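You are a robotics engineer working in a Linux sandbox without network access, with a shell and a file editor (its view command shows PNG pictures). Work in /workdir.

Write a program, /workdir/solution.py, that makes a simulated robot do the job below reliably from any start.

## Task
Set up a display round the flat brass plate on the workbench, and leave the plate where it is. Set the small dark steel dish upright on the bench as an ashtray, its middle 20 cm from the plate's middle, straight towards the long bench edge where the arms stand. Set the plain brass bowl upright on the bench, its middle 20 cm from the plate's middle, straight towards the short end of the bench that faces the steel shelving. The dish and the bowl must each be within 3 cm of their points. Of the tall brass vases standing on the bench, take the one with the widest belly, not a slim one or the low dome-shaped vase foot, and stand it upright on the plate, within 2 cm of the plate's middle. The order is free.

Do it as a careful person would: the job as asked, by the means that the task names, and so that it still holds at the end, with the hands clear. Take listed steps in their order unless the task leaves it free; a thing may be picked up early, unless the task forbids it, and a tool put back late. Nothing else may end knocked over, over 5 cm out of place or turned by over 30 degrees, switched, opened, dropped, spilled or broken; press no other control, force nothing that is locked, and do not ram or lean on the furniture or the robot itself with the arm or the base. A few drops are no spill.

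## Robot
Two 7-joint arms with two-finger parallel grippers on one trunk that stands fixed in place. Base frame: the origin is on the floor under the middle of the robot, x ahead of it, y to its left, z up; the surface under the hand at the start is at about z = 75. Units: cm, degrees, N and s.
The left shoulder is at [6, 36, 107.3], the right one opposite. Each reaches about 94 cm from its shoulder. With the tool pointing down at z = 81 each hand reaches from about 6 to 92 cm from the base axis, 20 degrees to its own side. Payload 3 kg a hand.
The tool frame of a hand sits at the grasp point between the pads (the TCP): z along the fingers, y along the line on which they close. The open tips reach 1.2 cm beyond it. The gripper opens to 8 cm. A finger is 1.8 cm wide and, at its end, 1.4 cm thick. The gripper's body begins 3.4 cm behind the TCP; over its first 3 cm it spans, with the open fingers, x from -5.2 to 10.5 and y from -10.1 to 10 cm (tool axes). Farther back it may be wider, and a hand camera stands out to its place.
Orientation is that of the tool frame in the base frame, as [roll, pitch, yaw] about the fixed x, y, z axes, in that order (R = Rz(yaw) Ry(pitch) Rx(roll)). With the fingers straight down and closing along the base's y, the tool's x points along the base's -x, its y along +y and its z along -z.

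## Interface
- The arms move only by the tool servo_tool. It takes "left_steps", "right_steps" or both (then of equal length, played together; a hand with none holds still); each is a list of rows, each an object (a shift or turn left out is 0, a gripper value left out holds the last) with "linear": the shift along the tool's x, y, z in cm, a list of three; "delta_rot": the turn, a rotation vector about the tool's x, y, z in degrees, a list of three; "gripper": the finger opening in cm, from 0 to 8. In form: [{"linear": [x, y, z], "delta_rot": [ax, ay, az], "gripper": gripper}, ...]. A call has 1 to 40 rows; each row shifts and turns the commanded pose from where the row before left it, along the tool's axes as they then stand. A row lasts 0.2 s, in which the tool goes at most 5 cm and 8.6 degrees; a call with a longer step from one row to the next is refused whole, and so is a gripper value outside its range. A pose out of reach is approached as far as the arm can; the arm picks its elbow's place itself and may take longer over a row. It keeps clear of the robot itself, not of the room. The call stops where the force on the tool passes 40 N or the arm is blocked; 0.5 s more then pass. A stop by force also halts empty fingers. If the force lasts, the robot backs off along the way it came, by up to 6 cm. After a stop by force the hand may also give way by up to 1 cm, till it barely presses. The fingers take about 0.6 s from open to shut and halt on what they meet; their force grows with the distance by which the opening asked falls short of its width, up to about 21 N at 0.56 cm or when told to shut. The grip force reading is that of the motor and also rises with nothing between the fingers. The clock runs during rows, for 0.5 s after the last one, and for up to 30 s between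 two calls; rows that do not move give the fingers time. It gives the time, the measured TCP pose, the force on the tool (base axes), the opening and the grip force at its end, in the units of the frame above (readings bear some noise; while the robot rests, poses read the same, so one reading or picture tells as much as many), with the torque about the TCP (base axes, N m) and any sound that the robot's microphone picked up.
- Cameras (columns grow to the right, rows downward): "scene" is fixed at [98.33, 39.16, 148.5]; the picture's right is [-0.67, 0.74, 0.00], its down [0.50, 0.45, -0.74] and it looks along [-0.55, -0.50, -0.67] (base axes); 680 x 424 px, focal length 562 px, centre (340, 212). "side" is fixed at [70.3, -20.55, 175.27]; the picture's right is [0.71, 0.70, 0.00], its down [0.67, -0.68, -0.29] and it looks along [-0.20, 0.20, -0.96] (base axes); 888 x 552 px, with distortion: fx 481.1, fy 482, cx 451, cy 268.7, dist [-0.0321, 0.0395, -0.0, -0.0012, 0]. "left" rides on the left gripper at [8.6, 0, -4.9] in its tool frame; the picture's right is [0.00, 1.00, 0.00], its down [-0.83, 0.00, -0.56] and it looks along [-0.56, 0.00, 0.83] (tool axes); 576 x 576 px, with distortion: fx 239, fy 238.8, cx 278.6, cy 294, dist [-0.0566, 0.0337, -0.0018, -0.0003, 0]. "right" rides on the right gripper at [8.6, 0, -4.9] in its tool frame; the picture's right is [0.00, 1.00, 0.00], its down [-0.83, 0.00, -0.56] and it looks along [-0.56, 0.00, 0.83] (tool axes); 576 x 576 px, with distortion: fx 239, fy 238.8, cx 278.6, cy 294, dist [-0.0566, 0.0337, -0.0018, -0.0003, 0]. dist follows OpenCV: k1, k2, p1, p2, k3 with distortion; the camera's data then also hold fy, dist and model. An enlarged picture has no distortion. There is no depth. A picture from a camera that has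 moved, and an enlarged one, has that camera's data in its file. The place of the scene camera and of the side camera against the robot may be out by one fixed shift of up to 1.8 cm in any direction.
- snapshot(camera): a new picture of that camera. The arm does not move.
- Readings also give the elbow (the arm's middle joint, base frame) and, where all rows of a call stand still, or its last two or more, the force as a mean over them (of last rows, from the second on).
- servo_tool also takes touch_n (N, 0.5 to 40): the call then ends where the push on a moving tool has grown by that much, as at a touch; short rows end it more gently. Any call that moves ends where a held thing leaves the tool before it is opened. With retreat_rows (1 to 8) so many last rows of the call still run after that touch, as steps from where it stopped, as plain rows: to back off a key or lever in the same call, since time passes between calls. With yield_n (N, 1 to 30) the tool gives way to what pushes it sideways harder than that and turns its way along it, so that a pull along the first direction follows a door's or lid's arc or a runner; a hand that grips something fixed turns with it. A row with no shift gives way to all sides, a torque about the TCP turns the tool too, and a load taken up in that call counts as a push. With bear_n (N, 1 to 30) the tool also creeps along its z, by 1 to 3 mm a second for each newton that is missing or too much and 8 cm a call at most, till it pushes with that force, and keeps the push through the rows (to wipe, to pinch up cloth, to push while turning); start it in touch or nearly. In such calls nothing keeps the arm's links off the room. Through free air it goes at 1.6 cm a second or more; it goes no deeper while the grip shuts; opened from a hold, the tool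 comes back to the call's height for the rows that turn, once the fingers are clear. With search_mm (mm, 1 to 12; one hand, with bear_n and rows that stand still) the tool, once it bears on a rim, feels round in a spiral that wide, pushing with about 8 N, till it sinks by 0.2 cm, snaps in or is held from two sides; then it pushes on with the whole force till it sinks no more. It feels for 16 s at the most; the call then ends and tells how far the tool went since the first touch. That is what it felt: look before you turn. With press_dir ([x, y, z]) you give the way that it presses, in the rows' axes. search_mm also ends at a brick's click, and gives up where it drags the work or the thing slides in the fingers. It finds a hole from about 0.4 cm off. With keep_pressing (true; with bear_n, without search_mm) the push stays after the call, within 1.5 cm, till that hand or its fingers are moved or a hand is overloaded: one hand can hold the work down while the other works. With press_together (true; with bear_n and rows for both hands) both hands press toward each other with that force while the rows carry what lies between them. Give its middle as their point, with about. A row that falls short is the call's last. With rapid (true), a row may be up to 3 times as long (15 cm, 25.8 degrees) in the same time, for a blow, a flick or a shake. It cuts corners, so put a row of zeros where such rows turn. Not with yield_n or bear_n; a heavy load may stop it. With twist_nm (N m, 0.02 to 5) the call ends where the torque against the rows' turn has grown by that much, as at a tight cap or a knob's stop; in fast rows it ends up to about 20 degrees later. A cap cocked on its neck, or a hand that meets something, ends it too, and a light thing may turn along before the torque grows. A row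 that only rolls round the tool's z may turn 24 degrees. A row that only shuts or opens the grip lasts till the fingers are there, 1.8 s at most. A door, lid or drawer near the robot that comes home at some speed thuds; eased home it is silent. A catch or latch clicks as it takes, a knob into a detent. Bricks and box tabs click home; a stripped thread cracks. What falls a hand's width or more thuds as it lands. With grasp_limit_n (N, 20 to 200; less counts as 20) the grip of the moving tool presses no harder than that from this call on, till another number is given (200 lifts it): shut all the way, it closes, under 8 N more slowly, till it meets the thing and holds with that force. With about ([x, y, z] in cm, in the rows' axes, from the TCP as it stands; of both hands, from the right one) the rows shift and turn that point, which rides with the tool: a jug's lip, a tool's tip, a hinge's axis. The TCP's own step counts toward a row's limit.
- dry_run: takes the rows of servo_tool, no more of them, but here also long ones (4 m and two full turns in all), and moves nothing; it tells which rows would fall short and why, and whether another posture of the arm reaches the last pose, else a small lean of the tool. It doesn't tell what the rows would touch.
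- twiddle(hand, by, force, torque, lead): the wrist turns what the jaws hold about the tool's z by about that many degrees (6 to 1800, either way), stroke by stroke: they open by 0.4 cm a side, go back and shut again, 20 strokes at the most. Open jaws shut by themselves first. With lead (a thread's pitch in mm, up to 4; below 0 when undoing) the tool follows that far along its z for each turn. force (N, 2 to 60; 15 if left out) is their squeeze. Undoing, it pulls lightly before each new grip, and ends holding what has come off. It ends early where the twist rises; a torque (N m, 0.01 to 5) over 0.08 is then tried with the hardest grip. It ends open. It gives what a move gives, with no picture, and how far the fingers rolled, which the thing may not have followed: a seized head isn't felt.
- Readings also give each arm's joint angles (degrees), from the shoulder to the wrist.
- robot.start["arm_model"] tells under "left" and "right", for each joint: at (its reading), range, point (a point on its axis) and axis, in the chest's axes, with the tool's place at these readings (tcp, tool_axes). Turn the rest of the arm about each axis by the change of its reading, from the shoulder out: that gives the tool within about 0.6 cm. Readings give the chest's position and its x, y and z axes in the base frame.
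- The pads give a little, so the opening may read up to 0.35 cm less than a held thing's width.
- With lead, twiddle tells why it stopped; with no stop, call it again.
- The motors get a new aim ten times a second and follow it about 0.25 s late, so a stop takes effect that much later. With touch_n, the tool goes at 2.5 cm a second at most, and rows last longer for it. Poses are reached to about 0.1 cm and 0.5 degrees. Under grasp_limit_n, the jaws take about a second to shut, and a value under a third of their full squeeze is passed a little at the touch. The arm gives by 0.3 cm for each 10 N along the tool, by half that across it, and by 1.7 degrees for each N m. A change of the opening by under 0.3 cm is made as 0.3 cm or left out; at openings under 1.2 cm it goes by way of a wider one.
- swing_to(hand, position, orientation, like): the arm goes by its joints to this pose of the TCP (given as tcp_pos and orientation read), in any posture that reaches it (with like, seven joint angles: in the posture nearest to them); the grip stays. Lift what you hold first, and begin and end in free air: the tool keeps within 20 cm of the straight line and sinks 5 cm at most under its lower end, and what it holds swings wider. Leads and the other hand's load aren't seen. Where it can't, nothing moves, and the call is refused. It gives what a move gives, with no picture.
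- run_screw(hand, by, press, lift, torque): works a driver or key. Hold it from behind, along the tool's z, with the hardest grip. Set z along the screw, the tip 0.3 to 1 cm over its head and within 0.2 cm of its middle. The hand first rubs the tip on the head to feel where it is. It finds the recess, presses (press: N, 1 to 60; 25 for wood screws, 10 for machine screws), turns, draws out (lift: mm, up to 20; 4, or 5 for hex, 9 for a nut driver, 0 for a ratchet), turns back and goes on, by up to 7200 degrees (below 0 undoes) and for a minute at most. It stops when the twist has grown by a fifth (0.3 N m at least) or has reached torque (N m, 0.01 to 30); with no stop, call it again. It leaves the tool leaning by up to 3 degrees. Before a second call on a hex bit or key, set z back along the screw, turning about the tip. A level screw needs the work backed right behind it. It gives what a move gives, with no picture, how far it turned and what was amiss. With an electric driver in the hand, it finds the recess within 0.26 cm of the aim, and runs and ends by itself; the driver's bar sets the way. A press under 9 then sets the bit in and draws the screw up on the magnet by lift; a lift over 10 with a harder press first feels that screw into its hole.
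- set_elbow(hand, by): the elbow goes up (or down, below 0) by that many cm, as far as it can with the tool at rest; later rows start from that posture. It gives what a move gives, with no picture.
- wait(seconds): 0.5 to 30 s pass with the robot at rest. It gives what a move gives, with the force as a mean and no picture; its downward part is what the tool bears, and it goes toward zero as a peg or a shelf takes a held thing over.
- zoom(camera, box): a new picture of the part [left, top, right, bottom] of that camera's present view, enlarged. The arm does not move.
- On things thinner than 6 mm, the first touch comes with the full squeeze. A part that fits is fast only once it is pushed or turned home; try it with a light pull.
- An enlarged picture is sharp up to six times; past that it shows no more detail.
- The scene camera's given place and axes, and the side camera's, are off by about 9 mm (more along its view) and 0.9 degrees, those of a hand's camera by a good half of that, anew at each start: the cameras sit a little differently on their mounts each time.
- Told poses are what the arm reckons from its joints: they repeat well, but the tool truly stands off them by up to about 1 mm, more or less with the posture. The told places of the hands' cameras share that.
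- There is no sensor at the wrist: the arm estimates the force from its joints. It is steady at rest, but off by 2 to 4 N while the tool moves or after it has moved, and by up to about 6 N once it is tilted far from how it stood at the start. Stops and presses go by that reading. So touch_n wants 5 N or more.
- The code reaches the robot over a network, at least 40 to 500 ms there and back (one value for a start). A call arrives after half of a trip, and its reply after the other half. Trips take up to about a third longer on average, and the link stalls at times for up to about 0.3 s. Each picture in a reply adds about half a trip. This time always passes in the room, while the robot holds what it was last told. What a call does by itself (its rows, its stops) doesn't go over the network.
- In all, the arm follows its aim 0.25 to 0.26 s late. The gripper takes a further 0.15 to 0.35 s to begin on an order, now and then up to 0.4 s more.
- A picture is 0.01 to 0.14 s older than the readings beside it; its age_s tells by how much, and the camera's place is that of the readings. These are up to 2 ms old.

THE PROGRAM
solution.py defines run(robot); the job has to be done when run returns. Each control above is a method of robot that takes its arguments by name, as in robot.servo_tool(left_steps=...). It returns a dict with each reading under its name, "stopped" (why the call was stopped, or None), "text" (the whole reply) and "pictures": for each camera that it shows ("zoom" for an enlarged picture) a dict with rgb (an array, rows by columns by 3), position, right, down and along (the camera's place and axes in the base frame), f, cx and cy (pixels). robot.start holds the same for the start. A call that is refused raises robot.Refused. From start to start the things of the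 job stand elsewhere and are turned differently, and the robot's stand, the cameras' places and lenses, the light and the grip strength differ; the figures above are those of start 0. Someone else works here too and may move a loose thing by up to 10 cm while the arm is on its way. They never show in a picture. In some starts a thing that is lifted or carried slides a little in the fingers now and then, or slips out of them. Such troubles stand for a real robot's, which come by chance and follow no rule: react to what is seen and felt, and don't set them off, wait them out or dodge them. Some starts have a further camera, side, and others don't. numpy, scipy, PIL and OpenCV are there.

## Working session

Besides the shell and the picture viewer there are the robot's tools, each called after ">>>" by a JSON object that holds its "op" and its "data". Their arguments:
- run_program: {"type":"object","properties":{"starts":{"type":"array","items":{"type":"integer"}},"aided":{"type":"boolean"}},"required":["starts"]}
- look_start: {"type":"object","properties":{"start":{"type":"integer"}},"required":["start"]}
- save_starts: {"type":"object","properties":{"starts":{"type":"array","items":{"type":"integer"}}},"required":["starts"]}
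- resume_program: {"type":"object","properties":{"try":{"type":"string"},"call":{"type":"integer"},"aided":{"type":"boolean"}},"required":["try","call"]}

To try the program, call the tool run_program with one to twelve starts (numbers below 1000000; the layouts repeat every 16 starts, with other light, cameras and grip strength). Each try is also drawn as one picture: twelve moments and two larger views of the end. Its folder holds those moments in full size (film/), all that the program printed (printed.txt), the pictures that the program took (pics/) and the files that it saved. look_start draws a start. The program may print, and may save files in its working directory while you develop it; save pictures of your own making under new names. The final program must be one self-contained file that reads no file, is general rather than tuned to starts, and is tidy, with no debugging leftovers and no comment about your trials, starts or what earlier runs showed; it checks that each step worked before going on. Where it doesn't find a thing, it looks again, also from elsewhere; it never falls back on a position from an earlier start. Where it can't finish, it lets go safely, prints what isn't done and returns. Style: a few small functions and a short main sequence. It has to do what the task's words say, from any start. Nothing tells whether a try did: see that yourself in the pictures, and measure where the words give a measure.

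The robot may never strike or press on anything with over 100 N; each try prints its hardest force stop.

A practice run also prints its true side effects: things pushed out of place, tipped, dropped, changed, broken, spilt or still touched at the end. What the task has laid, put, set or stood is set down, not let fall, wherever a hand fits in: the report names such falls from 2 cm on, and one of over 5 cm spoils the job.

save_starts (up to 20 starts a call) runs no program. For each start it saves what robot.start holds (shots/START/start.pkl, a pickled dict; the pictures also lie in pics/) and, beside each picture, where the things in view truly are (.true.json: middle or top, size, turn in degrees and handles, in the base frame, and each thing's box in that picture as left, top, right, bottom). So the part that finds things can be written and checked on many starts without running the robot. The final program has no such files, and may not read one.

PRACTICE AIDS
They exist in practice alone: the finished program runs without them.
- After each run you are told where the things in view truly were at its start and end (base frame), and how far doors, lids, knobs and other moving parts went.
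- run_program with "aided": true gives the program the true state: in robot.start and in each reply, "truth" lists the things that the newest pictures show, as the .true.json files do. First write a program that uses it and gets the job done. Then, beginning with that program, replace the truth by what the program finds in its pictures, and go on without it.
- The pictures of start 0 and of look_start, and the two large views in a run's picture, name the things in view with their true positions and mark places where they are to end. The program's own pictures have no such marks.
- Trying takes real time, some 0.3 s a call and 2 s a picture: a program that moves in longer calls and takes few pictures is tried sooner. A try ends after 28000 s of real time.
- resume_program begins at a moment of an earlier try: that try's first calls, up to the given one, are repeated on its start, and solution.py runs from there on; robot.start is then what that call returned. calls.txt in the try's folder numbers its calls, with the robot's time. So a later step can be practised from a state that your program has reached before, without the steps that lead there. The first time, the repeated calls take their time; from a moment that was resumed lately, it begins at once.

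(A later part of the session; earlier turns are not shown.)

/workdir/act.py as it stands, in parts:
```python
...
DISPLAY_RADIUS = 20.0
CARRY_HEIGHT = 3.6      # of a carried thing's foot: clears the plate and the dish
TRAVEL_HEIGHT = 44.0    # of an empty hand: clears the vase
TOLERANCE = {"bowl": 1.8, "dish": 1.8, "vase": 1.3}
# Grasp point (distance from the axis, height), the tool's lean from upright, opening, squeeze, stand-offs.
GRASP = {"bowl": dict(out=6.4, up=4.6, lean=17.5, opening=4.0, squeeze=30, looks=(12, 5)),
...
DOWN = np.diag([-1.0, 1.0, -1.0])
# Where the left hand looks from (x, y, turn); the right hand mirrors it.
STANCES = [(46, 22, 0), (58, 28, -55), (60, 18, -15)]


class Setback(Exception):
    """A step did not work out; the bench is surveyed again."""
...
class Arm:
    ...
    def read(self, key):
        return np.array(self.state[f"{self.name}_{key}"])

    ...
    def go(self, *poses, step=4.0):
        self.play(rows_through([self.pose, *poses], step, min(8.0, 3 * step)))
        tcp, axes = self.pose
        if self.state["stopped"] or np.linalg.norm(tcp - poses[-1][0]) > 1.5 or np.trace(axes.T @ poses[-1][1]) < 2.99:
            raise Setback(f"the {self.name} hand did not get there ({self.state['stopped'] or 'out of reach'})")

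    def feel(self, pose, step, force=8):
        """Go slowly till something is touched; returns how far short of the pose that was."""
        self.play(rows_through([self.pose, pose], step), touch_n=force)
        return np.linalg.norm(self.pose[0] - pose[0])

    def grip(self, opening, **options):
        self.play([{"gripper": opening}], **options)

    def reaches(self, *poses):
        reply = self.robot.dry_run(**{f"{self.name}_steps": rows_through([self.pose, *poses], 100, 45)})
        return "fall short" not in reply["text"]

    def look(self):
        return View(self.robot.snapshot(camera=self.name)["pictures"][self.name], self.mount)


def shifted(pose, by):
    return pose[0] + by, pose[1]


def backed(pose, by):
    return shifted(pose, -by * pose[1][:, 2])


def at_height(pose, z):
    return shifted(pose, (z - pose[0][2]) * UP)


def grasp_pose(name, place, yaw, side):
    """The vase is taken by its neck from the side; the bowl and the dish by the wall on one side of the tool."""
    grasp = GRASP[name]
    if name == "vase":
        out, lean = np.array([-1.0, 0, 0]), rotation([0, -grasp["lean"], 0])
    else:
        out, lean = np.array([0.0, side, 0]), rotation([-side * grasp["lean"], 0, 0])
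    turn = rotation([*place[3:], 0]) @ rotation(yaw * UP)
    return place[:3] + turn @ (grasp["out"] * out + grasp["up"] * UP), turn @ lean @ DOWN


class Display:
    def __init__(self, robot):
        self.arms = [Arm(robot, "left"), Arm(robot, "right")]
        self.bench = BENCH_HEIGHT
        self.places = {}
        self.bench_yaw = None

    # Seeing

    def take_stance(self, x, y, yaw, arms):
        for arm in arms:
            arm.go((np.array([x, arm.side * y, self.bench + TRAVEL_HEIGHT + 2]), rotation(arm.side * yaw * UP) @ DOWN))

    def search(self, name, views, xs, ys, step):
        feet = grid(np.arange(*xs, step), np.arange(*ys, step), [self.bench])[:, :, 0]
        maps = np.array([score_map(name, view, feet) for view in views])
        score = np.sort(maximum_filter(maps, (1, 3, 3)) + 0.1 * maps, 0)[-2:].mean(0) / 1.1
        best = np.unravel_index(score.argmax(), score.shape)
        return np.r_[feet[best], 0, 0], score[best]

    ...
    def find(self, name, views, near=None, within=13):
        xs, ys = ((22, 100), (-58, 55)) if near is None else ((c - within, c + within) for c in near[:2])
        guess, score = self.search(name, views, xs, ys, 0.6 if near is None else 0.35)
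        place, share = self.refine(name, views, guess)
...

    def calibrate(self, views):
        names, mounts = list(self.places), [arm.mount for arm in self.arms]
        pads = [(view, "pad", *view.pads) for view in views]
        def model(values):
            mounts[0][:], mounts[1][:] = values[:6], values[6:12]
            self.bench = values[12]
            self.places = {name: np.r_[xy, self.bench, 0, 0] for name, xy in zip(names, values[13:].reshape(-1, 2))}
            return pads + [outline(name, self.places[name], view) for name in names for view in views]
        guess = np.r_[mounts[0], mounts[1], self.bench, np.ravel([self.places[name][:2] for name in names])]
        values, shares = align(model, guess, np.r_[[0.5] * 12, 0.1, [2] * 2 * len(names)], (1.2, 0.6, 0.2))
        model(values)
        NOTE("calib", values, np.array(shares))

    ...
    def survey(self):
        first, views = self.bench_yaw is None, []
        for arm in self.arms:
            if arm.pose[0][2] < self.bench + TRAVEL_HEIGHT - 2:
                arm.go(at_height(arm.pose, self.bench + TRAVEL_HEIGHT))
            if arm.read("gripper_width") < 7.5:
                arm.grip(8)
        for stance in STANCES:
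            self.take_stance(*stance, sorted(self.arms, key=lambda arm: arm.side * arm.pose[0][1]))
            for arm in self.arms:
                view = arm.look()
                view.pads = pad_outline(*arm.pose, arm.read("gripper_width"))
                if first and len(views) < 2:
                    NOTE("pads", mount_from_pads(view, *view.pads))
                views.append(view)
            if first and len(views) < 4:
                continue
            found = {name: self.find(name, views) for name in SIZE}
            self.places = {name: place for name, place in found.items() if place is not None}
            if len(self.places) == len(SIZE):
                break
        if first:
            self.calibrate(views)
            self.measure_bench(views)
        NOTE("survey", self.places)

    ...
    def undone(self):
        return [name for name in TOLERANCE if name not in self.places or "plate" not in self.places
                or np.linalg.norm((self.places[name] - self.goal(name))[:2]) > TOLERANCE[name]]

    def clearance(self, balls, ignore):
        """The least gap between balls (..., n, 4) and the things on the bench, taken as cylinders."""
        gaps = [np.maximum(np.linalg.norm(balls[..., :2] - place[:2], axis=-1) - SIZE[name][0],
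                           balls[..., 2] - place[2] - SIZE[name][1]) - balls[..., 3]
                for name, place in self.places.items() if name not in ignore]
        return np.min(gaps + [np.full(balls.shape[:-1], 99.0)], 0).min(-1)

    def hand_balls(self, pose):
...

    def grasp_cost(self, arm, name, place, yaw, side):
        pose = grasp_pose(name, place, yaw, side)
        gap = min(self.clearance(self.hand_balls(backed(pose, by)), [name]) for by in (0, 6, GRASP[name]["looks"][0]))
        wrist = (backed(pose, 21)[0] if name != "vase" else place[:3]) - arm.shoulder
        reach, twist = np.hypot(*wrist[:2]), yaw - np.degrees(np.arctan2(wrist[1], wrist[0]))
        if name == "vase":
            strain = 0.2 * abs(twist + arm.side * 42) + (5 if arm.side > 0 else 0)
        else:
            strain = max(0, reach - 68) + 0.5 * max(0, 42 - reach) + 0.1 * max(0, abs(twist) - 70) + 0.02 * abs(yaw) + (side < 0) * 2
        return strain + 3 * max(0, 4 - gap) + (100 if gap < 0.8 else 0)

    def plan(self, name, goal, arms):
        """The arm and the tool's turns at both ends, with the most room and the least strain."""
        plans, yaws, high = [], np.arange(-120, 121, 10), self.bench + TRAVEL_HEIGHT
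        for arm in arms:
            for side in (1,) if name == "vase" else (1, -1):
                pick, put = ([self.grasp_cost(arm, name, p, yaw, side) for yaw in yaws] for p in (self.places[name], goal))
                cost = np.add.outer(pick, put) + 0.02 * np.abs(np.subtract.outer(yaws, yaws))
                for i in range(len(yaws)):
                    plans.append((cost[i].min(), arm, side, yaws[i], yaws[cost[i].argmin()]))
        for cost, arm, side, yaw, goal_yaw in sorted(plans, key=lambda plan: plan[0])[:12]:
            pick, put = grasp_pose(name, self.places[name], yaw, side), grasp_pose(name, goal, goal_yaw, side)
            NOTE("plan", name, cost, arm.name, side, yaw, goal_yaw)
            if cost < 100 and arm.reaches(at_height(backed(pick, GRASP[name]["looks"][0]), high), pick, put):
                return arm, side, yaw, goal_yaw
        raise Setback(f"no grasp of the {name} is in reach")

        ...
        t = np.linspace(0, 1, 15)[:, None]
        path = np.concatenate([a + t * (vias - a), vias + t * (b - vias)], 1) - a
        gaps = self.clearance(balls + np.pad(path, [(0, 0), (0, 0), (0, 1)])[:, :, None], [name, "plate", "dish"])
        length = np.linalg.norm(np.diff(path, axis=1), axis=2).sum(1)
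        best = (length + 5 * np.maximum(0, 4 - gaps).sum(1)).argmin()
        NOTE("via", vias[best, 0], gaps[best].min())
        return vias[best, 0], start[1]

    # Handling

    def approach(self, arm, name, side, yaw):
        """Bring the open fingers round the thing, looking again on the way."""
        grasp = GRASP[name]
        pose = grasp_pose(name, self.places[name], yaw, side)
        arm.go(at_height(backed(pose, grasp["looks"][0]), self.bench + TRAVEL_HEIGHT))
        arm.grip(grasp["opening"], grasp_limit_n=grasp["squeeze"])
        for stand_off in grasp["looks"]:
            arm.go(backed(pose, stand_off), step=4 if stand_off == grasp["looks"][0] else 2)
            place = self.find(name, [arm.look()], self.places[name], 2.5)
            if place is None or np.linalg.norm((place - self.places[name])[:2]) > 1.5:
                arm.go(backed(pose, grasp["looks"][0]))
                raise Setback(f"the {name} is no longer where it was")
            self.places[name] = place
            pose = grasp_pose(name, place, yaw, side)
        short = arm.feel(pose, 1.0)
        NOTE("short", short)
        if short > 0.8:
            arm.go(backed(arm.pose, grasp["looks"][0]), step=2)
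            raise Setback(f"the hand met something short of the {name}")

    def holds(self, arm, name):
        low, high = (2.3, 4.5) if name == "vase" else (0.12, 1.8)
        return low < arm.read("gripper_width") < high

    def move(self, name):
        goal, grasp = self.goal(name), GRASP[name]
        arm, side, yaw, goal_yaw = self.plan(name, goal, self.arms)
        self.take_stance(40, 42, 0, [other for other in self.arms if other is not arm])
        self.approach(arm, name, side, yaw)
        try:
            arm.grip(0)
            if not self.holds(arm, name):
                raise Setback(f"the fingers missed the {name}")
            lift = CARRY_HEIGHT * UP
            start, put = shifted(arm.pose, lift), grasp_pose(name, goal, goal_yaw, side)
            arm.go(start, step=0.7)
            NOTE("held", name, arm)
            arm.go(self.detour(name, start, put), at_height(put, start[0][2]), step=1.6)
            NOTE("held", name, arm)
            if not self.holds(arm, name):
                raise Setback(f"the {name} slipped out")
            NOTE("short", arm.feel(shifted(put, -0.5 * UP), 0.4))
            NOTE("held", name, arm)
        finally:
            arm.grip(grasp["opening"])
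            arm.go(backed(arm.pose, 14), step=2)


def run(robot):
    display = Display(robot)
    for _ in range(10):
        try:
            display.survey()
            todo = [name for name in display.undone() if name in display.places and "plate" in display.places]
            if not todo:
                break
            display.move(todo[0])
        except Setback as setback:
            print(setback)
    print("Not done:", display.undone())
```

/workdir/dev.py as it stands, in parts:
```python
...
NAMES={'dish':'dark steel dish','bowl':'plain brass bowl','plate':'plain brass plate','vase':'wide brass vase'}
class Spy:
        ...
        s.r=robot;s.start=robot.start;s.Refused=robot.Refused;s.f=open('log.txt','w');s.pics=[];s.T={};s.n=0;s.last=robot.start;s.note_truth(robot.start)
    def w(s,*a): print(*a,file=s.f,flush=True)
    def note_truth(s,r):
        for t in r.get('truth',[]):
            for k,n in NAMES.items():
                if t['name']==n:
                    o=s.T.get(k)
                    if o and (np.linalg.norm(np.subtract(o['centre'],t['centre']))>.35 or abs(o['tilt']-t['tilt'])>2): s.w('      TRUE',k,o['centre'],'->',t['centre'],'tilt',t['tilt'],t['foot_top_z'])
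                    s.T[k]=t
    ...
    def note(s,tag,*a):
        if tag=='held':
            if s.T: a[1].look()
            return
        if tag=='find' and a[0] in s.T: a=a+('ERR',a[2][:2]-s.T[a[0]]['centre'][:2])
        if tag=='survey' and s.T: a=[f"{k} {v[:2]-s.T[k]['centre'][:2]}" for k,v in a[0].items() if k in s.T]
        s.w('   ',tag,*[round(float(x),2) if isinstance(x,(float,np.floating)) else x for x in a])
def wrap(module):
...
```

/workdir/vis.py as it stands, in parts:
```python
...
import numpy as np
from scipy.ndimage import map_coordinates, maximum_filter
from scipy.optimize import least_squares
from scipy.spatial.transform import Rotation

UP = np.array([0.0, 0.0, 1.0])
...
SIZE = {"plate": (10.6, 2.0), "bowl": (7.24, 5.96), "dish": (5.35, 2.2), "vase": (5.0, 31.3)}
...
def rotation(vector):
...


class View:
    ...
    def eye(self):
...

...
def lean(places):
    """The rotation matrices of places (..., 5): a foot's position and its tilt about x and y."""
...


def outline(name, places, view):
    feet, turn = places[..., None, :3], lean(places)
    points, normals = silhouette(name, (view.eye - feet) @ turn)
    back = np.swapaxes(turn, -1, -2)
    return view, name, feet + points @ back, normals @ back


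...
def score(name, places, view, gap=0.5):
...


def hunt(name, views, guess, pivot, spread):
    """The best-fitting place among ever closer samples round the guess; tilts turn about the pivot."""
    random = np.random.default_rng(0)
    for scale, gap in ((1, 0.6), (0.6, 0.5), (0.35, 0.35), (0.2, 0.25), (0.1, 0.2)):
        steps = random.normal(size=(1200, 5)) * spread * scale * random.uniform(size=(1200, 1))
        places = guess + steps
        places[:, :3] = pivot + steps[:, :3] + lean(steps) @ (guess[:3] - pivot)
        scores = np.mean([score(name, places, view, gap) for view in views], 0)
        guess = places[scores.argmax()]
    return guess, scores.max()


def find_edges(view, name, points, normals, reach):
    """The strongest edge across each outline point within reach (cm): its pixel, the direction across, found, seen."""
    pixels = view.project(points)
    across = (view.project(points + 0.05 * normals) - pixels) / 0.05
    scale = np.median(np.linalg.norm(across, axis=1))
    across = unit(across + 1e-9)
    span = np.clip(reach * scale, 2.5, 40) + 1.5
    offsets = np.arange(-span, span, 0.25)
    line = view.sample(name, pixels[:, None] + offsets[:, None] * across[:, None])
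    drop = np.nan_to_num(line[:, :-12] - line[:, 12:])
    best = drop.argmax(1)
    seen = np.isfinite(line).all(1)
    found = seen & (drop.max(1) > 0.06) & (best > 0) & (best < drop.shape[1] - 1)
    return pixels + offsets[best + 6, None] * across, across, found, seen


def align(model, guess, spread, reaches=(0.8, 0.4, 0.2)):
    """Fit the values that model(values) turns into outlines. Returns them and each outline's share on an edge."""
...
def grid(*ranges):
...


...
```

View /workdir/v/held.png

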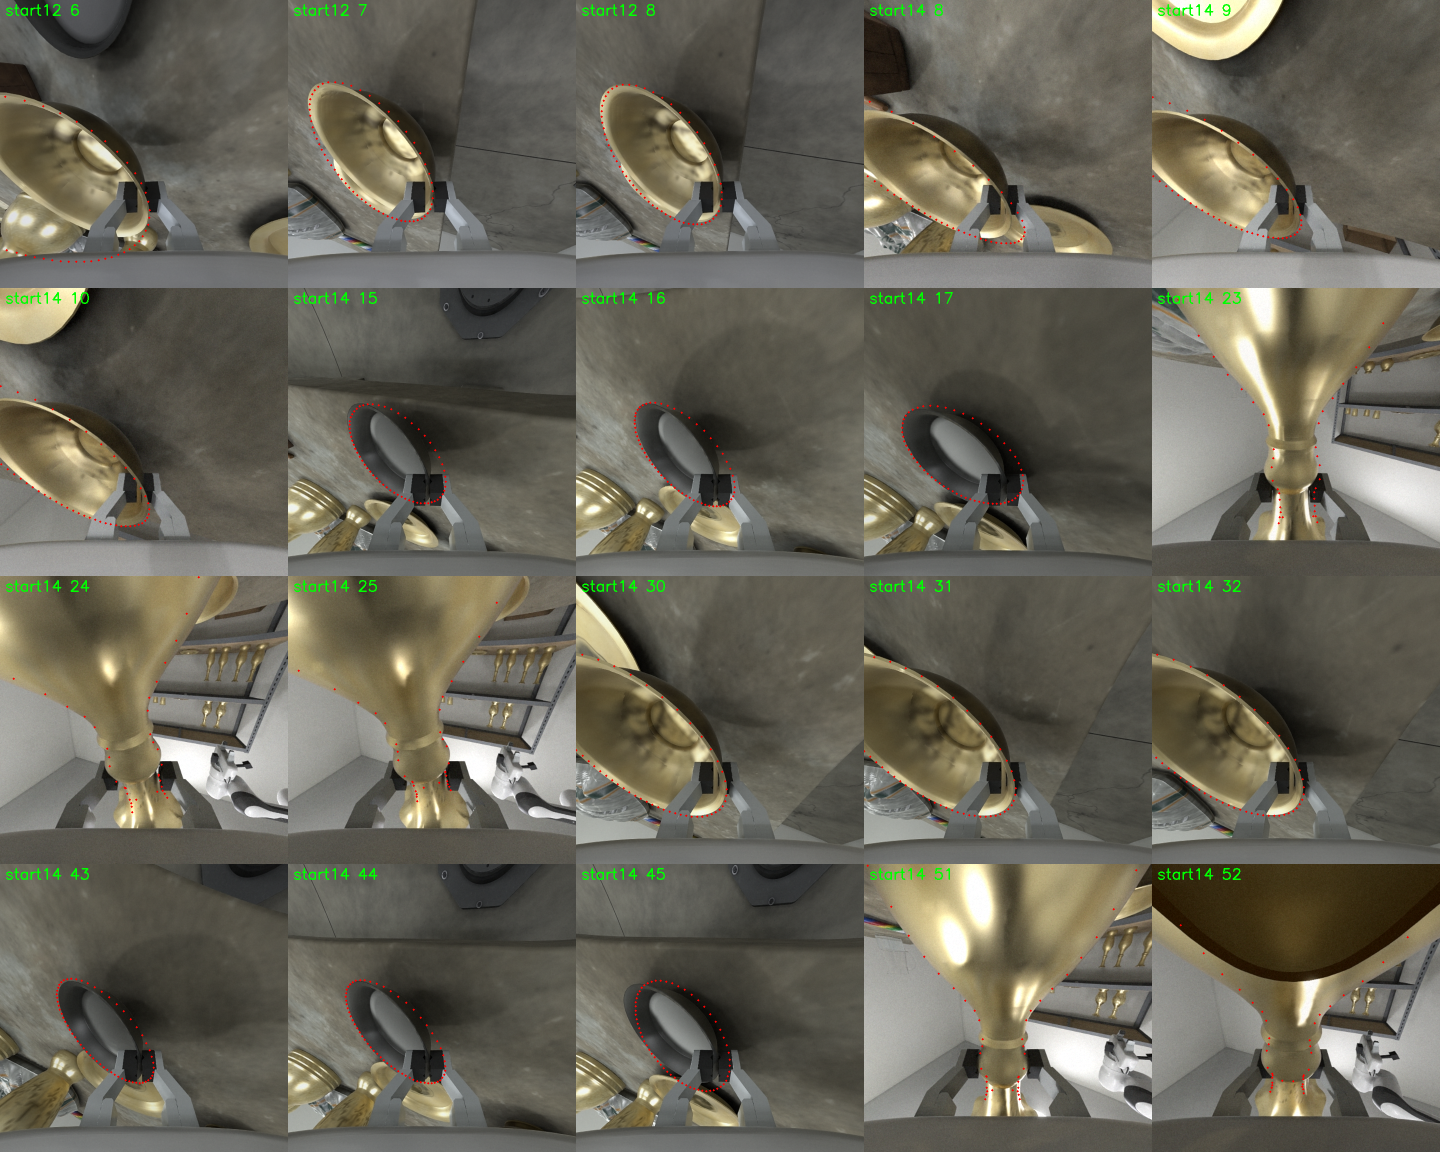

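```bash
cd /workdir && cp act.py act_v1.py && python3 - <<'EOF'
s=open('vis.py').read()
a=s.index('def hunt(');b=s.index('def find_edges')
s=s[:a]+'''def hunt(name, views, guess, pivot, spread):
    """The best-fitting place among ever closer samples: shifts, and turns about the pivot, of the given spread."""
    random, best = np.random.default_rng(0), np.zeros(6)
    for scale, gap in ((1.5, 0.6), (0.8, 0.5), (0.5, 0.35), (0.25, 0.25), (0.1, 0.2)):
        steps = best + random.normal(size=(3000, 6)) * scale * random.uniform(size=(3000, 1))
        motion = steps * spread
        places = moved(guess, pivot, motion[:, :3], Rotation.from_rotvec(motion[:, 3:], degrees=True).as_matrix())
        scores = np.mean([score(name, places, view, gap) for view in views], 0)
        winner = np.argmax(scores - 0.01 * (steps ** 2).sum(1))
        best = steps[winner]
    return places[winner], scores[winner]


'''+s[b:]
s=s.replace('''def outline(name''','''def moved(place, pivot, shift, turn):
    axis = turn @ lean(place) @ UP
    tilt = np.cross(UP, axis)[..., :2] / np.sinc(np.arccos(np.clip(axis[..., 2:], 0, 1)) / np.pi)
    return np.concatenate([pivot + shift + turn @ (place[:3] - pivot), np.degrees(tilt)], -1)


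def outline(name''',1)
open('vis.py','w').write(s)

s=open('act.py').read()
s=s.replace('''CARRY_HEIGHT = 3.6      # of a carried thing's foot: clears the plate and the dish
''','')
a=s.index('# Grasp point');b=s.index('# Balls')
s=s[:a]+'''# Grasp point (distance from the axis, height) and the tool's lean from upright; the opening before and while
# holding; squeeze; stand-offs to look from; carrying height and stride; how far it may shift and turn in the fingers.
GRASP = {"bowl": dict(out=6.4, up=4.6, lean=17.5, opening=4, held=(0.12, 1.8), squeeze=30, looks=(12, 5),
                      lift=4.7, stride=12, play=(0.2, 0.2, 0.8, 6, 6, 8)),
         "dish": dict(out=5.0, up=2.15, lean=20.0, opening=3, held=(0.12, 1.8), squeeze=30, looks=(12, 5),
                      lift=4.0, stride=12, play=(0.2, 0.2, 0.4, 12, 12, 8)),
         "vase": dict(out=0.1, up=21.5, lean=75.0, opening=8, held=(2.3, 6.5), squeeze=200, looks=(22, 13, 6),
                      lift=6.0, stride=6, play=(0.2, 0.2, 2.5, 4, 4, 0))}
'''+s[b:]
s=s.replace('''STANCES = [(46, 22, 0), (58, 28, -55), (60, 18, -15)]
''','''STANCES = [(46, 22, 0), (58, 28, -55), (60, 18, -15)]
WATCH = (40, 42, -45)
''')
s=s.replace("turn = rotation([*place[3:], 0]) @ rotation(yaw * UP)","turn = lean(place) @ rotation(yaw * UP)")
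s=s.replace("out, lean = np","out, tip = np").replace("turn @ lean @ DOWN","turn @ tip @ DOWN")
s=s.replace('''        self.places = {}
        self.bench_yaw = None
''','''        self.bench_yaw = None
        self.places, self.seen, self.set_down = {}, set(), set()
''')
a=s.index('    def search(');b=s.index('    def calibrate')
s=s[:a]+'''    def find(self, name, views, near=None):
        """The thing's place, or None: anywhere on the bench, or within a little of a known place."""
        if near is None:
            places = grid(np.arange(22, 100, 0.6), np.arange(-58, 55, 0.6), [self.bench], [0], [0])
        else:
            places = near + grid(*[np.arange(-2.5, 2.5, 0.3)] * 2, [0], [0], [0])
        places = places[:, :, 0, 0, 0]
        maps = np.array([score(name, places, view) for view in views])
        scores = np.sort(maximum_filter(maps, (1, 3, 3)) + 0.1 * maps, 0)[-2:].mean(0) / 1.1
        guess = places[np.unravel_index(scores.argmax(), scores.shape)]
        place, shares = align(lambda p: [outline(name, p, view) for view in views], guess, [2, 2, 0.03, 0.05, 0.05])
        NOTE("find", name, len(views), place, scores.max(), np.mean(sorted(shares)[-2:]))
        return place if scores.max() > 0.55 and np.mean(sorted(shares)[-2:]) > 0.4 else None

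'''+s[b:]
s=s.replace('''            self.places = {name: place for name, place in found.items() if place is not None}
            if len(self.places) == len(SIZE):
''','''            self.seen = {name for name in found if found[name] is not None}
            self.places.update({name: found[name] for name in self.seen})
            if len(self.seen) == len(SIZE):
''')
s=s.replace('''        return [name for name in TOLERANCE if name not in self.places or "plate" not in self.places
''','''        return [name for name in TOLERANCE if name not in self.seen & self.set_down
''')
a=s.index('    def plan(');b=s.index('    # Handling')
s=s[:a]+'''    def plans(self, arm, name):
        """The side of the wall and the tool's turns at both ends, those with most room and least strain first."""
        plans, yaws = [], np.arange(-120, 121, 10)
        for side in (1,) if name == "vase" else (1, -1):
            pick, put = ([self.grasp_cost(arm, name, place, yaw, side) for yaw in yaws]
                         for place in (self.places[name], self.goal(name)))
            costs = np.add.outer(pick, put) + 0.02 * np.abs(np.subtract.outer(yaws, yaws))
            plans += [(row.min(), side, yaw, yaws[row.argmin()]) for yaw, row in zip(yaws, costs)]
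        return sorted(plans)[:6]

    def choose_grasp(self, name):
        """The arm to work with, the one that watches from the side, and a plan that is in reach."""
        high, stand_off = self.bench + TRAVEL_HEIGHT, GRASP[name]["looks"][0]
        for arm in sorted(self.arms, key=lambda arm: self.plans(arm, name)[0][0]):
            watcher = self.arms[arm is self.arms[0]]
            self.take_stance(*WATCH, [watcher])
            for cost, side, yaw, goal_yaw in self.plans(arm, name):
                pick, put = grasp_pose(name, self.places[name], yaw, side), grasp_pose(name, self.goal(name), goal_yaw, side)
                NOTE("plan", name, cost, arm.name, side, yaw, goal_yaw)
                if cost < 100 and arm.reaches(at_height(backed(pick, stand_off), high), pick, put, at_height(backed(put, 14), high)):
                    return arm, watcher, side, yaw, goal_yaw
        raise Setback(f"no grasp of the {name} is in reach")

    def route(self, name, start, end):
        """Poses a stride apart that keep clear of taller things and, where there is room, of the low ones too."""
        radius, foot = SIZE[name][0], self.places[name][:3]
        hand = np.vstack([self.hand_balls(start), self.hand_balls((start[0], end[1]))])
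        a, b = start[0], end[0]
        vias = grid(*[np.arange(min(a[i], b[i]) - 21, max(a[i], b[i]) + 21, 2) for i in (0, 1)], [a[2]]).reshape(-1, 1, 3)
        t = np.linspace(0, 1, 15)[:, None]
        path = np.concatenate([a + t * (vias - a), vias + t * (b - vias)], 1) - a
        shifts = np.pad(path, [(0, 0), (0, 0), (0, 1)])[:, :, None]
        def crowding(balls, others, room):
            return np.maximum(0, room - self.clearance(balls + shifts, others)).sum(1)
        load, others = np.array([[*foot, radius]]), set(self.places) - {name}
        low = {"plate"} if name != "vase" else set()
        cost = (np.linalg.norm(np.diff(path, axis=1), axis=2).sum(1)
                + 5 * crowding(np.vstack([hand, load]), others - {"plate", "dish"}, 4)
                + 5 * crowding(load, low, 1) + 0.3 * crowding(load, others & {"dish"}, 0)
                + 5 * np.maximum(0, min(foot[0], self.goal("dish")[0]) - 3 - foot[0] - path[..., 0]).sum(1))
        corners = np.array([a, vias[cost.argmin(), 0], b])
        NOTE("via", corners[1], [self.clearance(load + shifts[cost.argmin()], {n}).min().round(1) for n in sorted(others)])
        legs = [np.linspace(p, q, int(np.linalg.norm(q - p) / GRASP[name]["stride"]) + 2)[1:] for p, q in zip(corners, corners[1:])]
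        points = np.vstack(legs)
        turns = Slerp([0, len(points)], Rotation.from_matrix([start[1], end[1]]))(np.arange(len(points)) + 1)
        return list(zip(points, turns.as_matrix()))

'''+s[b:]
s=s.replace('''    def clearance(self, balls, ignore):
        """The least gap between balls (..., n, 4) and the things on the bench, taken as cylinders."""''','''    def clearance(self, balls, things):
        """The least gap between balls (..., n, 4) and things on the bench, taken as cylinders."""''')
s=s.replace("if name not in ignore]","if name in things]")
s=s.replace("self.clearance(self.hand_balls(backed(pose, by)), [name])","self.clearance(self.hand_balls(backed(pose, by)), set(SIZE) - {name})")
s=s.replace("self.places[name], 2.5)","self.places[name])")
a=s.index('    def holds(');
s=s[:a]+'''    def move(self, name):
        arm, watcher, side, yaw, goal_yaw = self.choose_grasp(name)
        self.approach(arm, name, side, yaw)
        self.set_down.discard(name)
        load, goal = Load(name, self.places[name], arm, watcher), self.goal(name)
        try:
            start = shifted(arm.pose, GRASP[name]["lift"] * UP)
            end = at_height(grasp_pose(name, goal, goal_yaw, side), start[0][2])
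            load.carry([start] + self.route(name, start, end))
            load.put(goal)
            self.set_down.add(name)
        finally:
            load.release(self.bench)


class Load:
    """A thing in the fingers of one arm, while the other arm's camera watches."""

    def __init__(self, name, place, arm, watcher):
        self.name, self.place, self.arm, self.watcher = name, place, arm, watcher
        self.grasp, self.down = GRASP[name], True
        arm.grip(0)
        self.taken_at = arm.pose

    @property
    def held(self):
        return self.grasp["held"][0] < self.arm.read("gripper_width") < self.grasp["held"][1]

    def as_taken(self):
        (tcp, axes), (old_tcp, old_axes) = self.arm.pose, self.taken_at
        return moved(self.place, old_tcp, tcp - old_tcp, axes @ old_axes.T)

    def locate(self):
        if not self.held:
            raise Setback(f"the {self.name} is not in the fingers")
        views = [self.arm.look(), self.watcher.look()]
        place, fit = hunt(self.name, views, self.as_taken(), self.arm.pose[0], self.grasp["play"])
        NOTE("track", self.name, place, fit, place - self.as_taken(), self.as_taken())
        return place if fit > 0.35 else self.as_taken()

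    def carry(self, poses):
        """Go from pose to pose, higher by as much as the thing has slid down in the fingers."""
        if not self.held:
            raise Setback(f"the fingers missed the {self.name}")
        self.down = False
        self.arm.go(poses[0], step=0.7)
        for pose in poses[1:]:
            sag = max(0, self.as_taken()[2] - self.locate()[2] - 0.5)
            if sag > self.arm.pose[0][2] - pose[0][2] + 0.5:
                self.arm.go(at_height(self.arm.pose, pose[0][2] + sag), step=0.7)
            self.arm.go(shifted(pose, sag * UP), step=1.4)

    def lower(self, surface):
        """Sink till two touches agree, or till the thing must be down."""
        floor = shifted(self.arm.pose, (surface - 0.5 - self.as_taken()[2]) * UP)
        left = self.arm.feel(floor, 0.4)
        while left > 0.8 and left - (left := self.arm.feel(floor, 0.2)) > 0.5:
            pass
        NOTE("short", left)
        self.down = True

    def put(self, goal):
        """Bring the foot over the goal and lower it; the vase has to stand there straight before it is let go."""
        place = self.locate()
        for _ in range(4):
            tcp, axes = self.arm.pose
            turn = lean(place).T if self.name == "vase" and np.hypot(*place[3:]) > 2.5 else np.eye(3)
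            miss = goal[:3] - moved(place, tcp, 0, turn)[:3]
            self.arm.go((tcp + miss * [1, 1, 0], turn @ axes), step=0.7)
            self.lower(goal[2])
            place = self.locate()
            if self.name != "vase" or np.hypot(*place[3:]) < 4 and np.linalg.norm((place - goal)[:2]) < 1.2:
                return
            self.down = False
            self.arm.go(shifted(self.arm.pose, 2.5 * UP), step=0.7)
            place = self.locate()
        raise Setback(f"the {self.name} would not stand straight")

    def release(self, surface):
        if self.held and not self.down:
            self.lower(surface)
        self.arm.grip(self.grasp["opening"])
        self.arm.go(backed(self.arm.pose, 14), step=2)


def run(robot):
    display = Display(robot)
    for _ in range(12):
        try:
            display.survey()
            todo = [name for name in display.undone() if name in display.seen and "plate" in display.places]
            if not todo:
                break
            display.move(todo[0])
        except Setback as setback:
            print(setback)
    if display.undone():
        print("Not done:", display.undone())
'''
open('act.py','w').write(s)
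s=open('vis.py').read().replace("import Rotation","import Rotation, Slerp");open('vis.py','w').write(s)
s=open('dev.py').read()
s=s.replace('''        if tag=='held':
            if s.T: a[1].look()
            return
''','''        if tag=='track':
            s.pics[-1]['track']=(a[0],a[4]);a=a[:4]
            if a[0] in s.T:
                import vis
                c=a[1][:3]+vis.lean(a[1])@vis.UP*vis.SIZE[a[0]][1]/2
                a=a+('ERR',c-s.T[a[0]]['centre'],'tilt',s.T[a[0]]['tilt'])
''')
s=s.replace("if o and (np.linalg","if o and not s.holding(k) and (np.linalg")
s=s.replace("    def w(s,*a)","""    def holding(s,k):
        return any(s.last[h+'_grasp_force']>10 and np.linalg.norm(np.subtract(s.last[h+'_tcp_pos'],s.T[k]['centre']))<22 for h in('left','right')) and k!='plate' and k==getattr(s,'cur',None)
    def w(s,*a)""")
s=s.replace("        if tag=='find' and","        if tag=='plan': s.cur=a[0]\n        if tag=='calib': s.pics[0]['calib']=a[0];a=(a[0][12:13],)\n        if tag=='find' and")
open('dev.py','w').write(s)
EOF
cat > solution.py <<'EOF'
import sys; sys.path.insert(0,'/workdir')
import dev, act
run = dev.wrap(act)
EOF
cat > t4.py <<'EOF'
# offline check of plans and routes on the 16 layouts
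import builtins,pickle,json,glob,sys
builtins.NOTE=lambda *a: print('   ',*a)
from act import *
import dev
class R: pass
for k in range(16):
    r=R();r.start=pickle.load(open(f'shots/{k}/start.pkl','rb'))
    d=Display(r);d.bench_yaw=0
    for f in glob.glob(f'shots/{k}/pics/*.true.json'):
        J=json.load(open(f));J=J if isinstance(J,list) else J.get('things',J)
        for t in J:
            for n,full in dev.NAMES.items():
                if t['name']==full: d.places[n]=np.r_[t['centre'][:2],75,0,0]
    print(k,{n:p[:2] for n,p in d.places.items()})
    for name in TOLERANCE:
        P=[(d.plans(a,name)[0],a.name) for a in d.arms]
        (c,side,yaw,gy),an=min(P)
        st=shifted(grasp_pose(name,d.places[name],yaw,side),4.7*UP);en=at_height(grasp_pose(name,d.goal(name),gy,side),st[0][2])
        builtins.NOTE=lambda *a: print('  ',name,an,round(c,1),side,yaw,gy,'via',a[1][:2]-st[0][:2]+d.places[name][:2],dict(zip(sorted(set(SIZE)-{name}),map(float,a[2]))),end=' ')
        print(len(d.route(name,st,en)))
        d.places[name]=d.goal(name)
EOF
python3 t4.py
```

```text
0 {'dish': array([37.3, -9.2]), 'bowl': array([ 55.5, -20.1]), 'vase': array([ 74.3, -16.8]), 'plate': array([55. ,  6.2])}
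   bowl left 2.3 1 0 0 via [34.  16.9] {'dish': -2.3, 'plate': -5.0, 'vase': 6.8} 6
   dish right 0.0 1 0 0 via [36.  -0.2] {'bowl': 15.7, 'plate': 3.8, 'vase': 27.4} 2
   vase right 1.4 1 60 80 via [60.03  0.2 ] {'bowl': 7.8, 'dish': 9.7, 'plate': -7.0} 6
1 {'dish': array([41.1, -4.8]), 'bowl': array([ 46.9, -27.4]), 'vase': array([ 80.8, -27.3]), 'plate': array([64.4,  1.2])}
   bowl left 1.3 1 -20 -20 via [43.9 13.6] {'dish': -8.4, 'plate': 0.9, 'vase': 21.7} 6
   dish left 0.0 1 0 0 via [44.1  0.2] {'bowl': 15.7, 'plate': 4.1, 'vase': 35.3} 2
   vase right 1.6 1 50 70 via [ 73.43 -14.3 ] {'bowl': 7.8, 'dish': 9.7, 'plate': -7.0} 6
2 {'dish': array([ 41., -13.]), 'bowl': array([ 52., -24.]), 'vase': array([ 72.1, -15.5]), 'plate': array([63.,  7.])}
   bowl left 0.0 1 0 0 via [41. 19.] {'dish': -4.6, 'plate': 0.5, 'vase': 9.3} 6
   dish right 0.0 1 0 0 via [42. -4.] {'bowl': 15.7, 'plate': 4.1, 'vase': 20.8} 2
   vase right 0.7 1 60 80 via [66.03 -0.5 ] {'bowl': 7.8, 'dish': 9.7, 'plate': -7.0} 5
3 {'dish': array([ 40.7, -15.7]), 'bowl': array([ 57.7, -17.9]), 'vase': array([ 74. , -10.4]), 'plate': array([62.6, 11.6])}
   bowl left 0.8 1 20 0 via [38.7 23.1] {'dish': 1.9, 'plate': -1.0, 'vase': 5.7} 7
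   dish left 0.8 1 -20 -20 via [41.7 -0.7] {'bowl': 15.7, 'plate': 4.1, 'vase': 22.5} 4
   vase right 1.3 1 60 80 via [71.63 -5.4 ] {'bowl': 7.8, 'dish': 9.7, 'plate': -7.0} 5
4 {'dish': array([ 37.6, -15.6]), 'bowl': array([ 52., -24.]), 'vase': array([ 74.7, -22.9]), 'plate': array([60.4, -4.3])}
   bowl left 3.1 1 20 0 via [37.  7.] {'dish': -3.2, 'plate': -1.7, 'vase': 10.5} 6
   dish left 0.0 1 0 0 via [ 38.6 -10.6] {'bowl': 15.7, 'plate': 4.1, 'vase': 27.5} 2
   vase right 1.4 1 50 70 via [ 69.43 -15.9 ] {'bowl': 7.8, 'dish': 9.7, 'plate': -7.0} 5
5 {'dish': array([47.2,  3.3]), 'bowl': array([ 46.8, -21.8]), 'vase': array([ 79. , -13.2]), 'plate': array([70.5,  6. ])}
   bowl left 1.0 1 20 10 via [53.8 21.2] {'dish': -9.0, 'plate': 1.1, 'vase': 18.2} 6
   dish left 0.0 1 0 0 via [48.2  4.3] {'bowl': 15.7, 'plate': 4.1, 'vase': 24.0} 2
   vase right 1.3 1 60 70 via [71.52  3.8 ] {'bowl': 7.8, 'dish': 9.7, 'plate': -7.0} 5
6 {'dish': array([43.8, 13.5]), 'bowl': array([45.5, -8.6]), 'vase': array([ 80.9, -17. ]), 'plate': array([68.5,  9.9])}
   bowl left 2.9 1 0 0 via [52.5 26.4] {'dish': -6.5, 'plate': 1.1, 'vase': 24.1} 5
   dish left 0.8 1 -10 -10 via [44.8 12.9] {'bowl': 15.7, 'plate': 4.1, 'vase': 31.8} 2
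   vase right 1.5 1 60 80 via [ 79.53 -14.  ] {'bowl': 7.8, 'dish': 9.7, 'plate': -7.0} 6
7 {'dish': array([34.8, -2.5]), 'bowl': array([ 47., -24.]), 'vase': array([ 72.2, -18.7]), 'plate': array([58.2,  0.2])}
   bowl left 2.1 1 10 0 via [36. 13.] {'dish': -7.0, 'plate': -0.2, 'vase': 13.5} 7
   dish right 0.0 1 0 0 via [35.8 -1.5] {'bowl': 15.7, 'plate': 4.1, 'vase': 28.6} 2
   vase right 1.7 1 60 80 via [61.23 -3.7 ] {'bowl': 7.8, 'dish': 9.7, 'plate': -7.0} 5
8 {'dish': array([ 37.7, -27.8]), 'bowl': array([ 56. , -30.7]), 'vase': array([ 73.8, -24.5]), 'plate': array([59.9,  1.8])}
   bowl left 4.1 1 20 0 via [35.  12.3] {'dish': 2.6, 'plate': -0.1, 'vase': 6.6} 7
   dish left 0.4 1 -10 -10 via [ 38.7 -14.8] {'bowl': 15.7, 'plate': 4.1, 'vase': 25.4} 4
   vase right 1.5 1 50 80 via [ 66.95 -11.5 ] {'bowl': 7.8, 'dish': 9.7, 'plate': -7.0} 6
9 {'dish': array([ 43.2, -11.1]), 'bowl': array([ 57.3, -20.2]), 'vase': array([ 72.1, -17. ]), 'plate': array([63.5,  5.9])}
   bowl left 2.3 1 0 0 via [38.3 14.8] {'dish': -4.5, 'plate': 0.1, 'vase': 2.9} 7
   dish right 0.0 1 0 0 via [44.2 -2.1] {'bowl': 15.7, 'plate': 4.0, 'vase': 19.1} 2
   vase right 1.2 1 60 80 via [66.53 -2.  ] {'bowl': 7.8, 'dish': 9.7, 'plate': -7.0} 5
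10 {'dish': array([48.5, 13.7]), 'bowl': array([ 57., -19.]), 'vase': array([ 76.5, -16.3]), 'plate': array([70.6,  3.7])}
   bowl left 0.4 1 10 0 via [48. 16.] {'dish': -9.4, 'plate': 0.9, 'vase': 7.4} 7
   dish left 0.0 1 0 0 via [49.5  8.7] {'bowl': 11.7, 'plate': 4.1, 'vase': 22.4} 2
   vase right 1.4 1 60 70 via [ 75.62 -13.3 ] {'bowl': 7.8, 'dish': 9.7, 'plate': -7.0} 4
11 {'dish': array([32.7, -1. ]), 'bowl': array([ 47., -24.]), 'vase': array([ 62.6, -15.9]), 'plate': array([56.7,  4. ])}
   bowl left 0.4 1 10 0 via [34. 17.] {'dish': -5.8, 'plate': -0.1, 'vase': 5.1} 7
   dish right 0.0 1 0 0 via [33.7  0. ] {'bowl': 15.7, 'plate': 4.1, 'vase': 22.3} 2
   vase right 0.8 1 60 80 via [ 61.73 -12.9 ] {'bowl': 7.8, 'dish': 9.7, 'plate': -7.0} 4
12 {'dish': array([ 37.7, -19.7]), 'bowl': array([ 52., -19.]), 'vase': array([ 80.2, -14.6]), 'plate': array([62.1, 12.6])}
   bowl left 0.0 1 0 0 via [39. 24.] {'dish': 1.3, 'plate': 0.9, 'vase': 16.3} 7
   dish left 0.8 1 -20 -20 via [ 38.7 -12.7] {'bowl': 15.7, 'plate': 4.1, 'vase': 31.0} 4
   vase right 1.4 1 60 80 via [69.13  2.4 ] {'bowl': 7.8, 'dish': 9.7, 'plate': -7.0} 7
13 {'dish': array([40.1,  0.4]), 'bowl': array([ 52., -24.]), 'vase': array([ 67., -16.]), 'plate': array([63.6,  5.3])}
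   bowl left 0.4 1 10 0 via [41. 19.] {'dish': -7.0, 'plate': 0.7, 'vase': 4.3} 7
   dish right 0.0 1 0 0 via [41.1  1.4] {'bowl': 15.7, 'plate': 4.1, 'vase': 20.9} 2
   vase right 0.9 1 60 80 via [64.63 -1.  ] {'bowl': 7.8, 'dish': 9.7, 'plate': -7.0} 5
14 {'dish': array([38.1, -5.8]), 'bowl': array([ 52., -29.]), 'vase': array([ 78.7, -29.5]), 'plate': array([ 65.6, -10. ])}
   bowl left 1.0 1 20 10 via [43.  2.] {'dish': -5.7, 'plate': 0.5, 'vase': 14.5} 6
   dish left 0.0 1 0 0 via [43.1 -9. ] {'bowl': 15.7, 'plate': 4.1, 'vase': 28.1} 2
   vase right 1.9 1 50 70 via [ 68.63 -14.5 ] {'bowl': 7.8, 'dish': 9.7, 'plate': -7.0} 5
15 {'dish': array([40.9, 12.5]), 'bowl': array([ 39.1, -17.9]), 'vase': array([ 70.1, -16.9]), 'plate': array([60.3,  2.5])}
   bowl left 0.0 1 0 0 via [44.1 25.1] {'dish': -9.4, 'plate': 0.9, 'vase': 18.5} 6
   dish right 0.8 1 20 0 via [41.9  3.8] {'bowl': 9.2, 'plate': 2.3, 'vase': 24.0} 2
   vase right 1.2 1 60 80 via [63.33 -3.9 ] {'bowl': 7.8, 'dish': 9.7, 'plate': -7.0} 5
```

```bash
cd /workdir && python3 - <<'EOF'
s=open('vis.py').read()
a=s.index('def hunt(');b=s.index('def find_edges')
s=s[:a]+'''def anneal(cost, size, count):
    """The vector of about unit size with the least cost, from ever closer samples."""
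    random, best = np.random.default_rng(0), np.zeros(size)
    for scale in (1.5, 0.8, 0.5, 0.25, 0.1):
        samples = best + random.normal(size=(count, size)) * scale * random.uniform(size=(count, 1))
        best = samples[np.argmin(cost(samples, scale))]
    return best


def hunt(name, views, guess, pivot, spread):
    """The best-fitting place near the guess, shifted and turned about the pivot, and how well it fits."""
    def places(samples):
        motion = samples * spread
        return moved(guess, pivot, motion[..., :3], Rotation.from_rotvec(motion[..., 3:], degrees=True).as_matrix())
    def fit(samples, scale):
        return np.mean([score(name, places(samples), view, 0.2 + 0.3 * scale) for view in views], 0)
    best = anneal(lambda samples, scale: 0.01 * (samples ** 2).sum(1) - fit(samples, scale), 6, 3000)
    return places(best), fit(best, 0.5)


'''+s[b:]
open('vis.py','w').write(s)
s=open('act.py').read()
a=s.index('    def route(');b=s.index('    # Handling')
s=s[:a]+'''    def route(self, name, start, end):
        """Carrying poses that keep clear of tall things, round the plate, and well on the bench."""
        foot, others = self.places[name][:3], set(self.places) - {name}
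        load = np.array([[*foot, SIZE[name][0]]])
        balls = np.vstack([self.hand_balls(start), self.hand_balls((start[0], end[1])), load])
        front = min(0, self.goal("dish")[0] - foot[0])
        def paths(bends):
            corners = np.linspace(0, (end[0] - start[0]) @ np.eye(3, 4), 4) + np.pad(15 * bends.reshape(-1, 2, 2), [(0, 0), (1, 1), (0, 2)])
            return interp1d(range(4), corners, axis=1)(np.linspace(0, 3, 31))
        def cost(bends, _):
            path = paths(bends)
            def crowding(balls, things, room):
                return np.maximum(0, room - self.clearance(balls + path[:, :, None], things)).sum(1)
            return (np.sqrt(30 * (np.diff(path, axis=1) ** 2).sum((1, 2))) + 5 * np.maximum(0, front - path[..., 0]).sum(1)
                    + 5 * crowding(balls, others & {"vase", "bowl"}, 4) + 0.3 * crowding(load, others & {"dish"}, 0)
                    + 5 * (name != "vase") * crowding(load, {"plate"}, 1))
        path = paths(anneal(cost, 4, 500))[0]
        NOTE("via", path[[10, 20], :2] + foot[:2], [self.clearance(load + path[:, None], {n}).min().round(1) for n in sorted(others)])
        length = np.r_[0, np.linalg.norm(np.diff(path, axis=0), axis=1).cumsum()]
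        shares = np.linspace(0, 1, int(length[-1] / CARRY_STEP) + 2)
        points = start[0] + interp1d(length / length[-1], path[:, :3], axis=0)(shares)
        return list(zip(points, Slerp([0, 1], Rotation.from_matrix([start[1], end[1]]))(shares).as_matrix()))

'''+s[b:]
s=s.replace("TRAVEL_HEIGHT = 44.0","CARRY_STEP = 1.4        # per row\nTRAVEL_HEIGHT = 44.0")
s=s.replace("stride=12","stride=9").replace("stride=6","stride=4")
s=s.replace("load.carry([start] + self.route(name, start, end))","load.carry(self.route(name, start, end))")
s=s.replace('''        for pose in poses[1:]:
            sag = max(0, self.as_taken()[2] - self.locate()[2] - 0.5)
            if sag > self.arm.pose[0][2] - pose[0][2] + 0.5:
                self.arm.go(at_height(self.arm.pose, pose[0][2] + sag), step=0.7)
            self.arm.go(shifted(pose, sag * UP), step=1.4)
''','''        level, stride = poses[0][0][2], self.grasp["stride"]
        for i in range(1, len(poses), stride):
            height = level + max(0, self.as_taken()[2] - self.locate()[2] - 0.5)
            self.arm.go(*[at_height(pose, height) for pose in poses[i - 1:i + stride]], step=1.1 * CARRY_STEP)
''')
open('act.py','w').write(s)
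s=open('vis.py').read().replace("from scipy.ndimage","from scipy.interpolate import interp1d\nfrom scipy.ndimage");open('vis.py','w').write(s)
s=open('t4.py').read().replace("a[1][:2]-st[0][:2]+d.places[name][:2]","a[1].round(0).tolist()").replace("        print(len(d.route","        if name=='bowl': print(len(d.route").replace("    print(k,{n:p[:2] for n,p in d.places.items()})","    print(k,end=' ')")
open('t4.py','w').write(s)
EOF
time python3 t4.py
```

```text
0    bowl left 2.3 1 0 0 via [[38.0, -19.0], [35.0, 19.0]] {'dish': -9.4, 'plate': 1.0, 'vase': 6.8} 56
1    bowl left 1.3 1 -20 -20 via [[45.0, 5.0], [50.0, 16.0]] {'dish': -7.8, 'plate': 1.0, 'vase': 21.7} 44
2    bowl left 0.0 1 0 0 via [[43.0, 2.0], [45.0, 21.0]] {'dish': -5.7, 'plate': 1.2, 'vase': 9.5} 48
3    bowl left 0.8 1 20 0 via [[43.0, 3.0], [45.0, 26.0]] {'dish': 0.3, 'plate': 1.0, 'vase': 5.7} 51
4    bowl left 3.1 1 20 0 via [[41.0, -25.0], [42.0, 10.0]] {'dish': -8.6, 'plate': 0.9, 'vase': 10.5} 50
5    bowl left 1.0 1 20 10 via [[50.0, -6.0], [53.0, 20.0]] {'dish': -8.4, 'plate': 1.0, 'vase': 17.4} 46
6    bowl left 2.9 1 0 0 via [[47.0, 3.0], [53.0, 24.0]] {'dish': -6.6, 'plate': 1.0, 'vase': 24.1} 37
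7    bowl left 2.1 1 10 0 via [[40.0, -11.0], [39.0, 14.0]] {'dish': -7.8, 'plate': 1.0, 'vase': 13.5} 45
8    bowl left 4.1 1 20 0 via [[40.0, -4.0], [43.0, 16.0]] {'dish': 1.7, 'plate': 1.0, 'vase': 6.6} 53
9    bowl left 2.3 1 0 0 via [[44.0, 2.0], [47.0, 20.0]] {'dish': -5.3, 'plate': 1.0, 'vase': 2.9} 46
10    bowl left 0.4 1 10 0 via [[51.0, -9.0], [53.0, 18.0]] {'dish': -8.4, 'plate': 1.0, 'vase': 7.4} 43
11    bowl left 0.4 1 10 0 via [[38.0, -10.0], [38.0, 18.0]] {'dish': -7.4, 'plate': 1.0, 'vase': 5.3} 48
12    bowl left 0.0 1 0 0 via [[43.0, -0.0], [43.0, 26.0]] {'dish': 0.6, 'plate': 1.0, 'vase': 16.3} 49
13    bowl left 0.4 1 10 0 via [[45.0, -9.0], [44.0, 19.0]] {'dish': -7.6, 'plate': 1.0, 'vase': 4.7} 49
14    bowl left 1.0 1 20 10 via [[46.0, -11.0], [50.0, 5.0]] {'dish': -3.8, 'plate': 1.0, 'vase': 14.5} 39
15    bowl left 0.0 1 0 0 via [[39.0, 1.0], [48.0, 21.0]] {'dish': -9.4, 'plate': 1.0, 'vase': 18.8} 40
real	0m4.711s
user	0m4.482s
sys	0m0.369s
```

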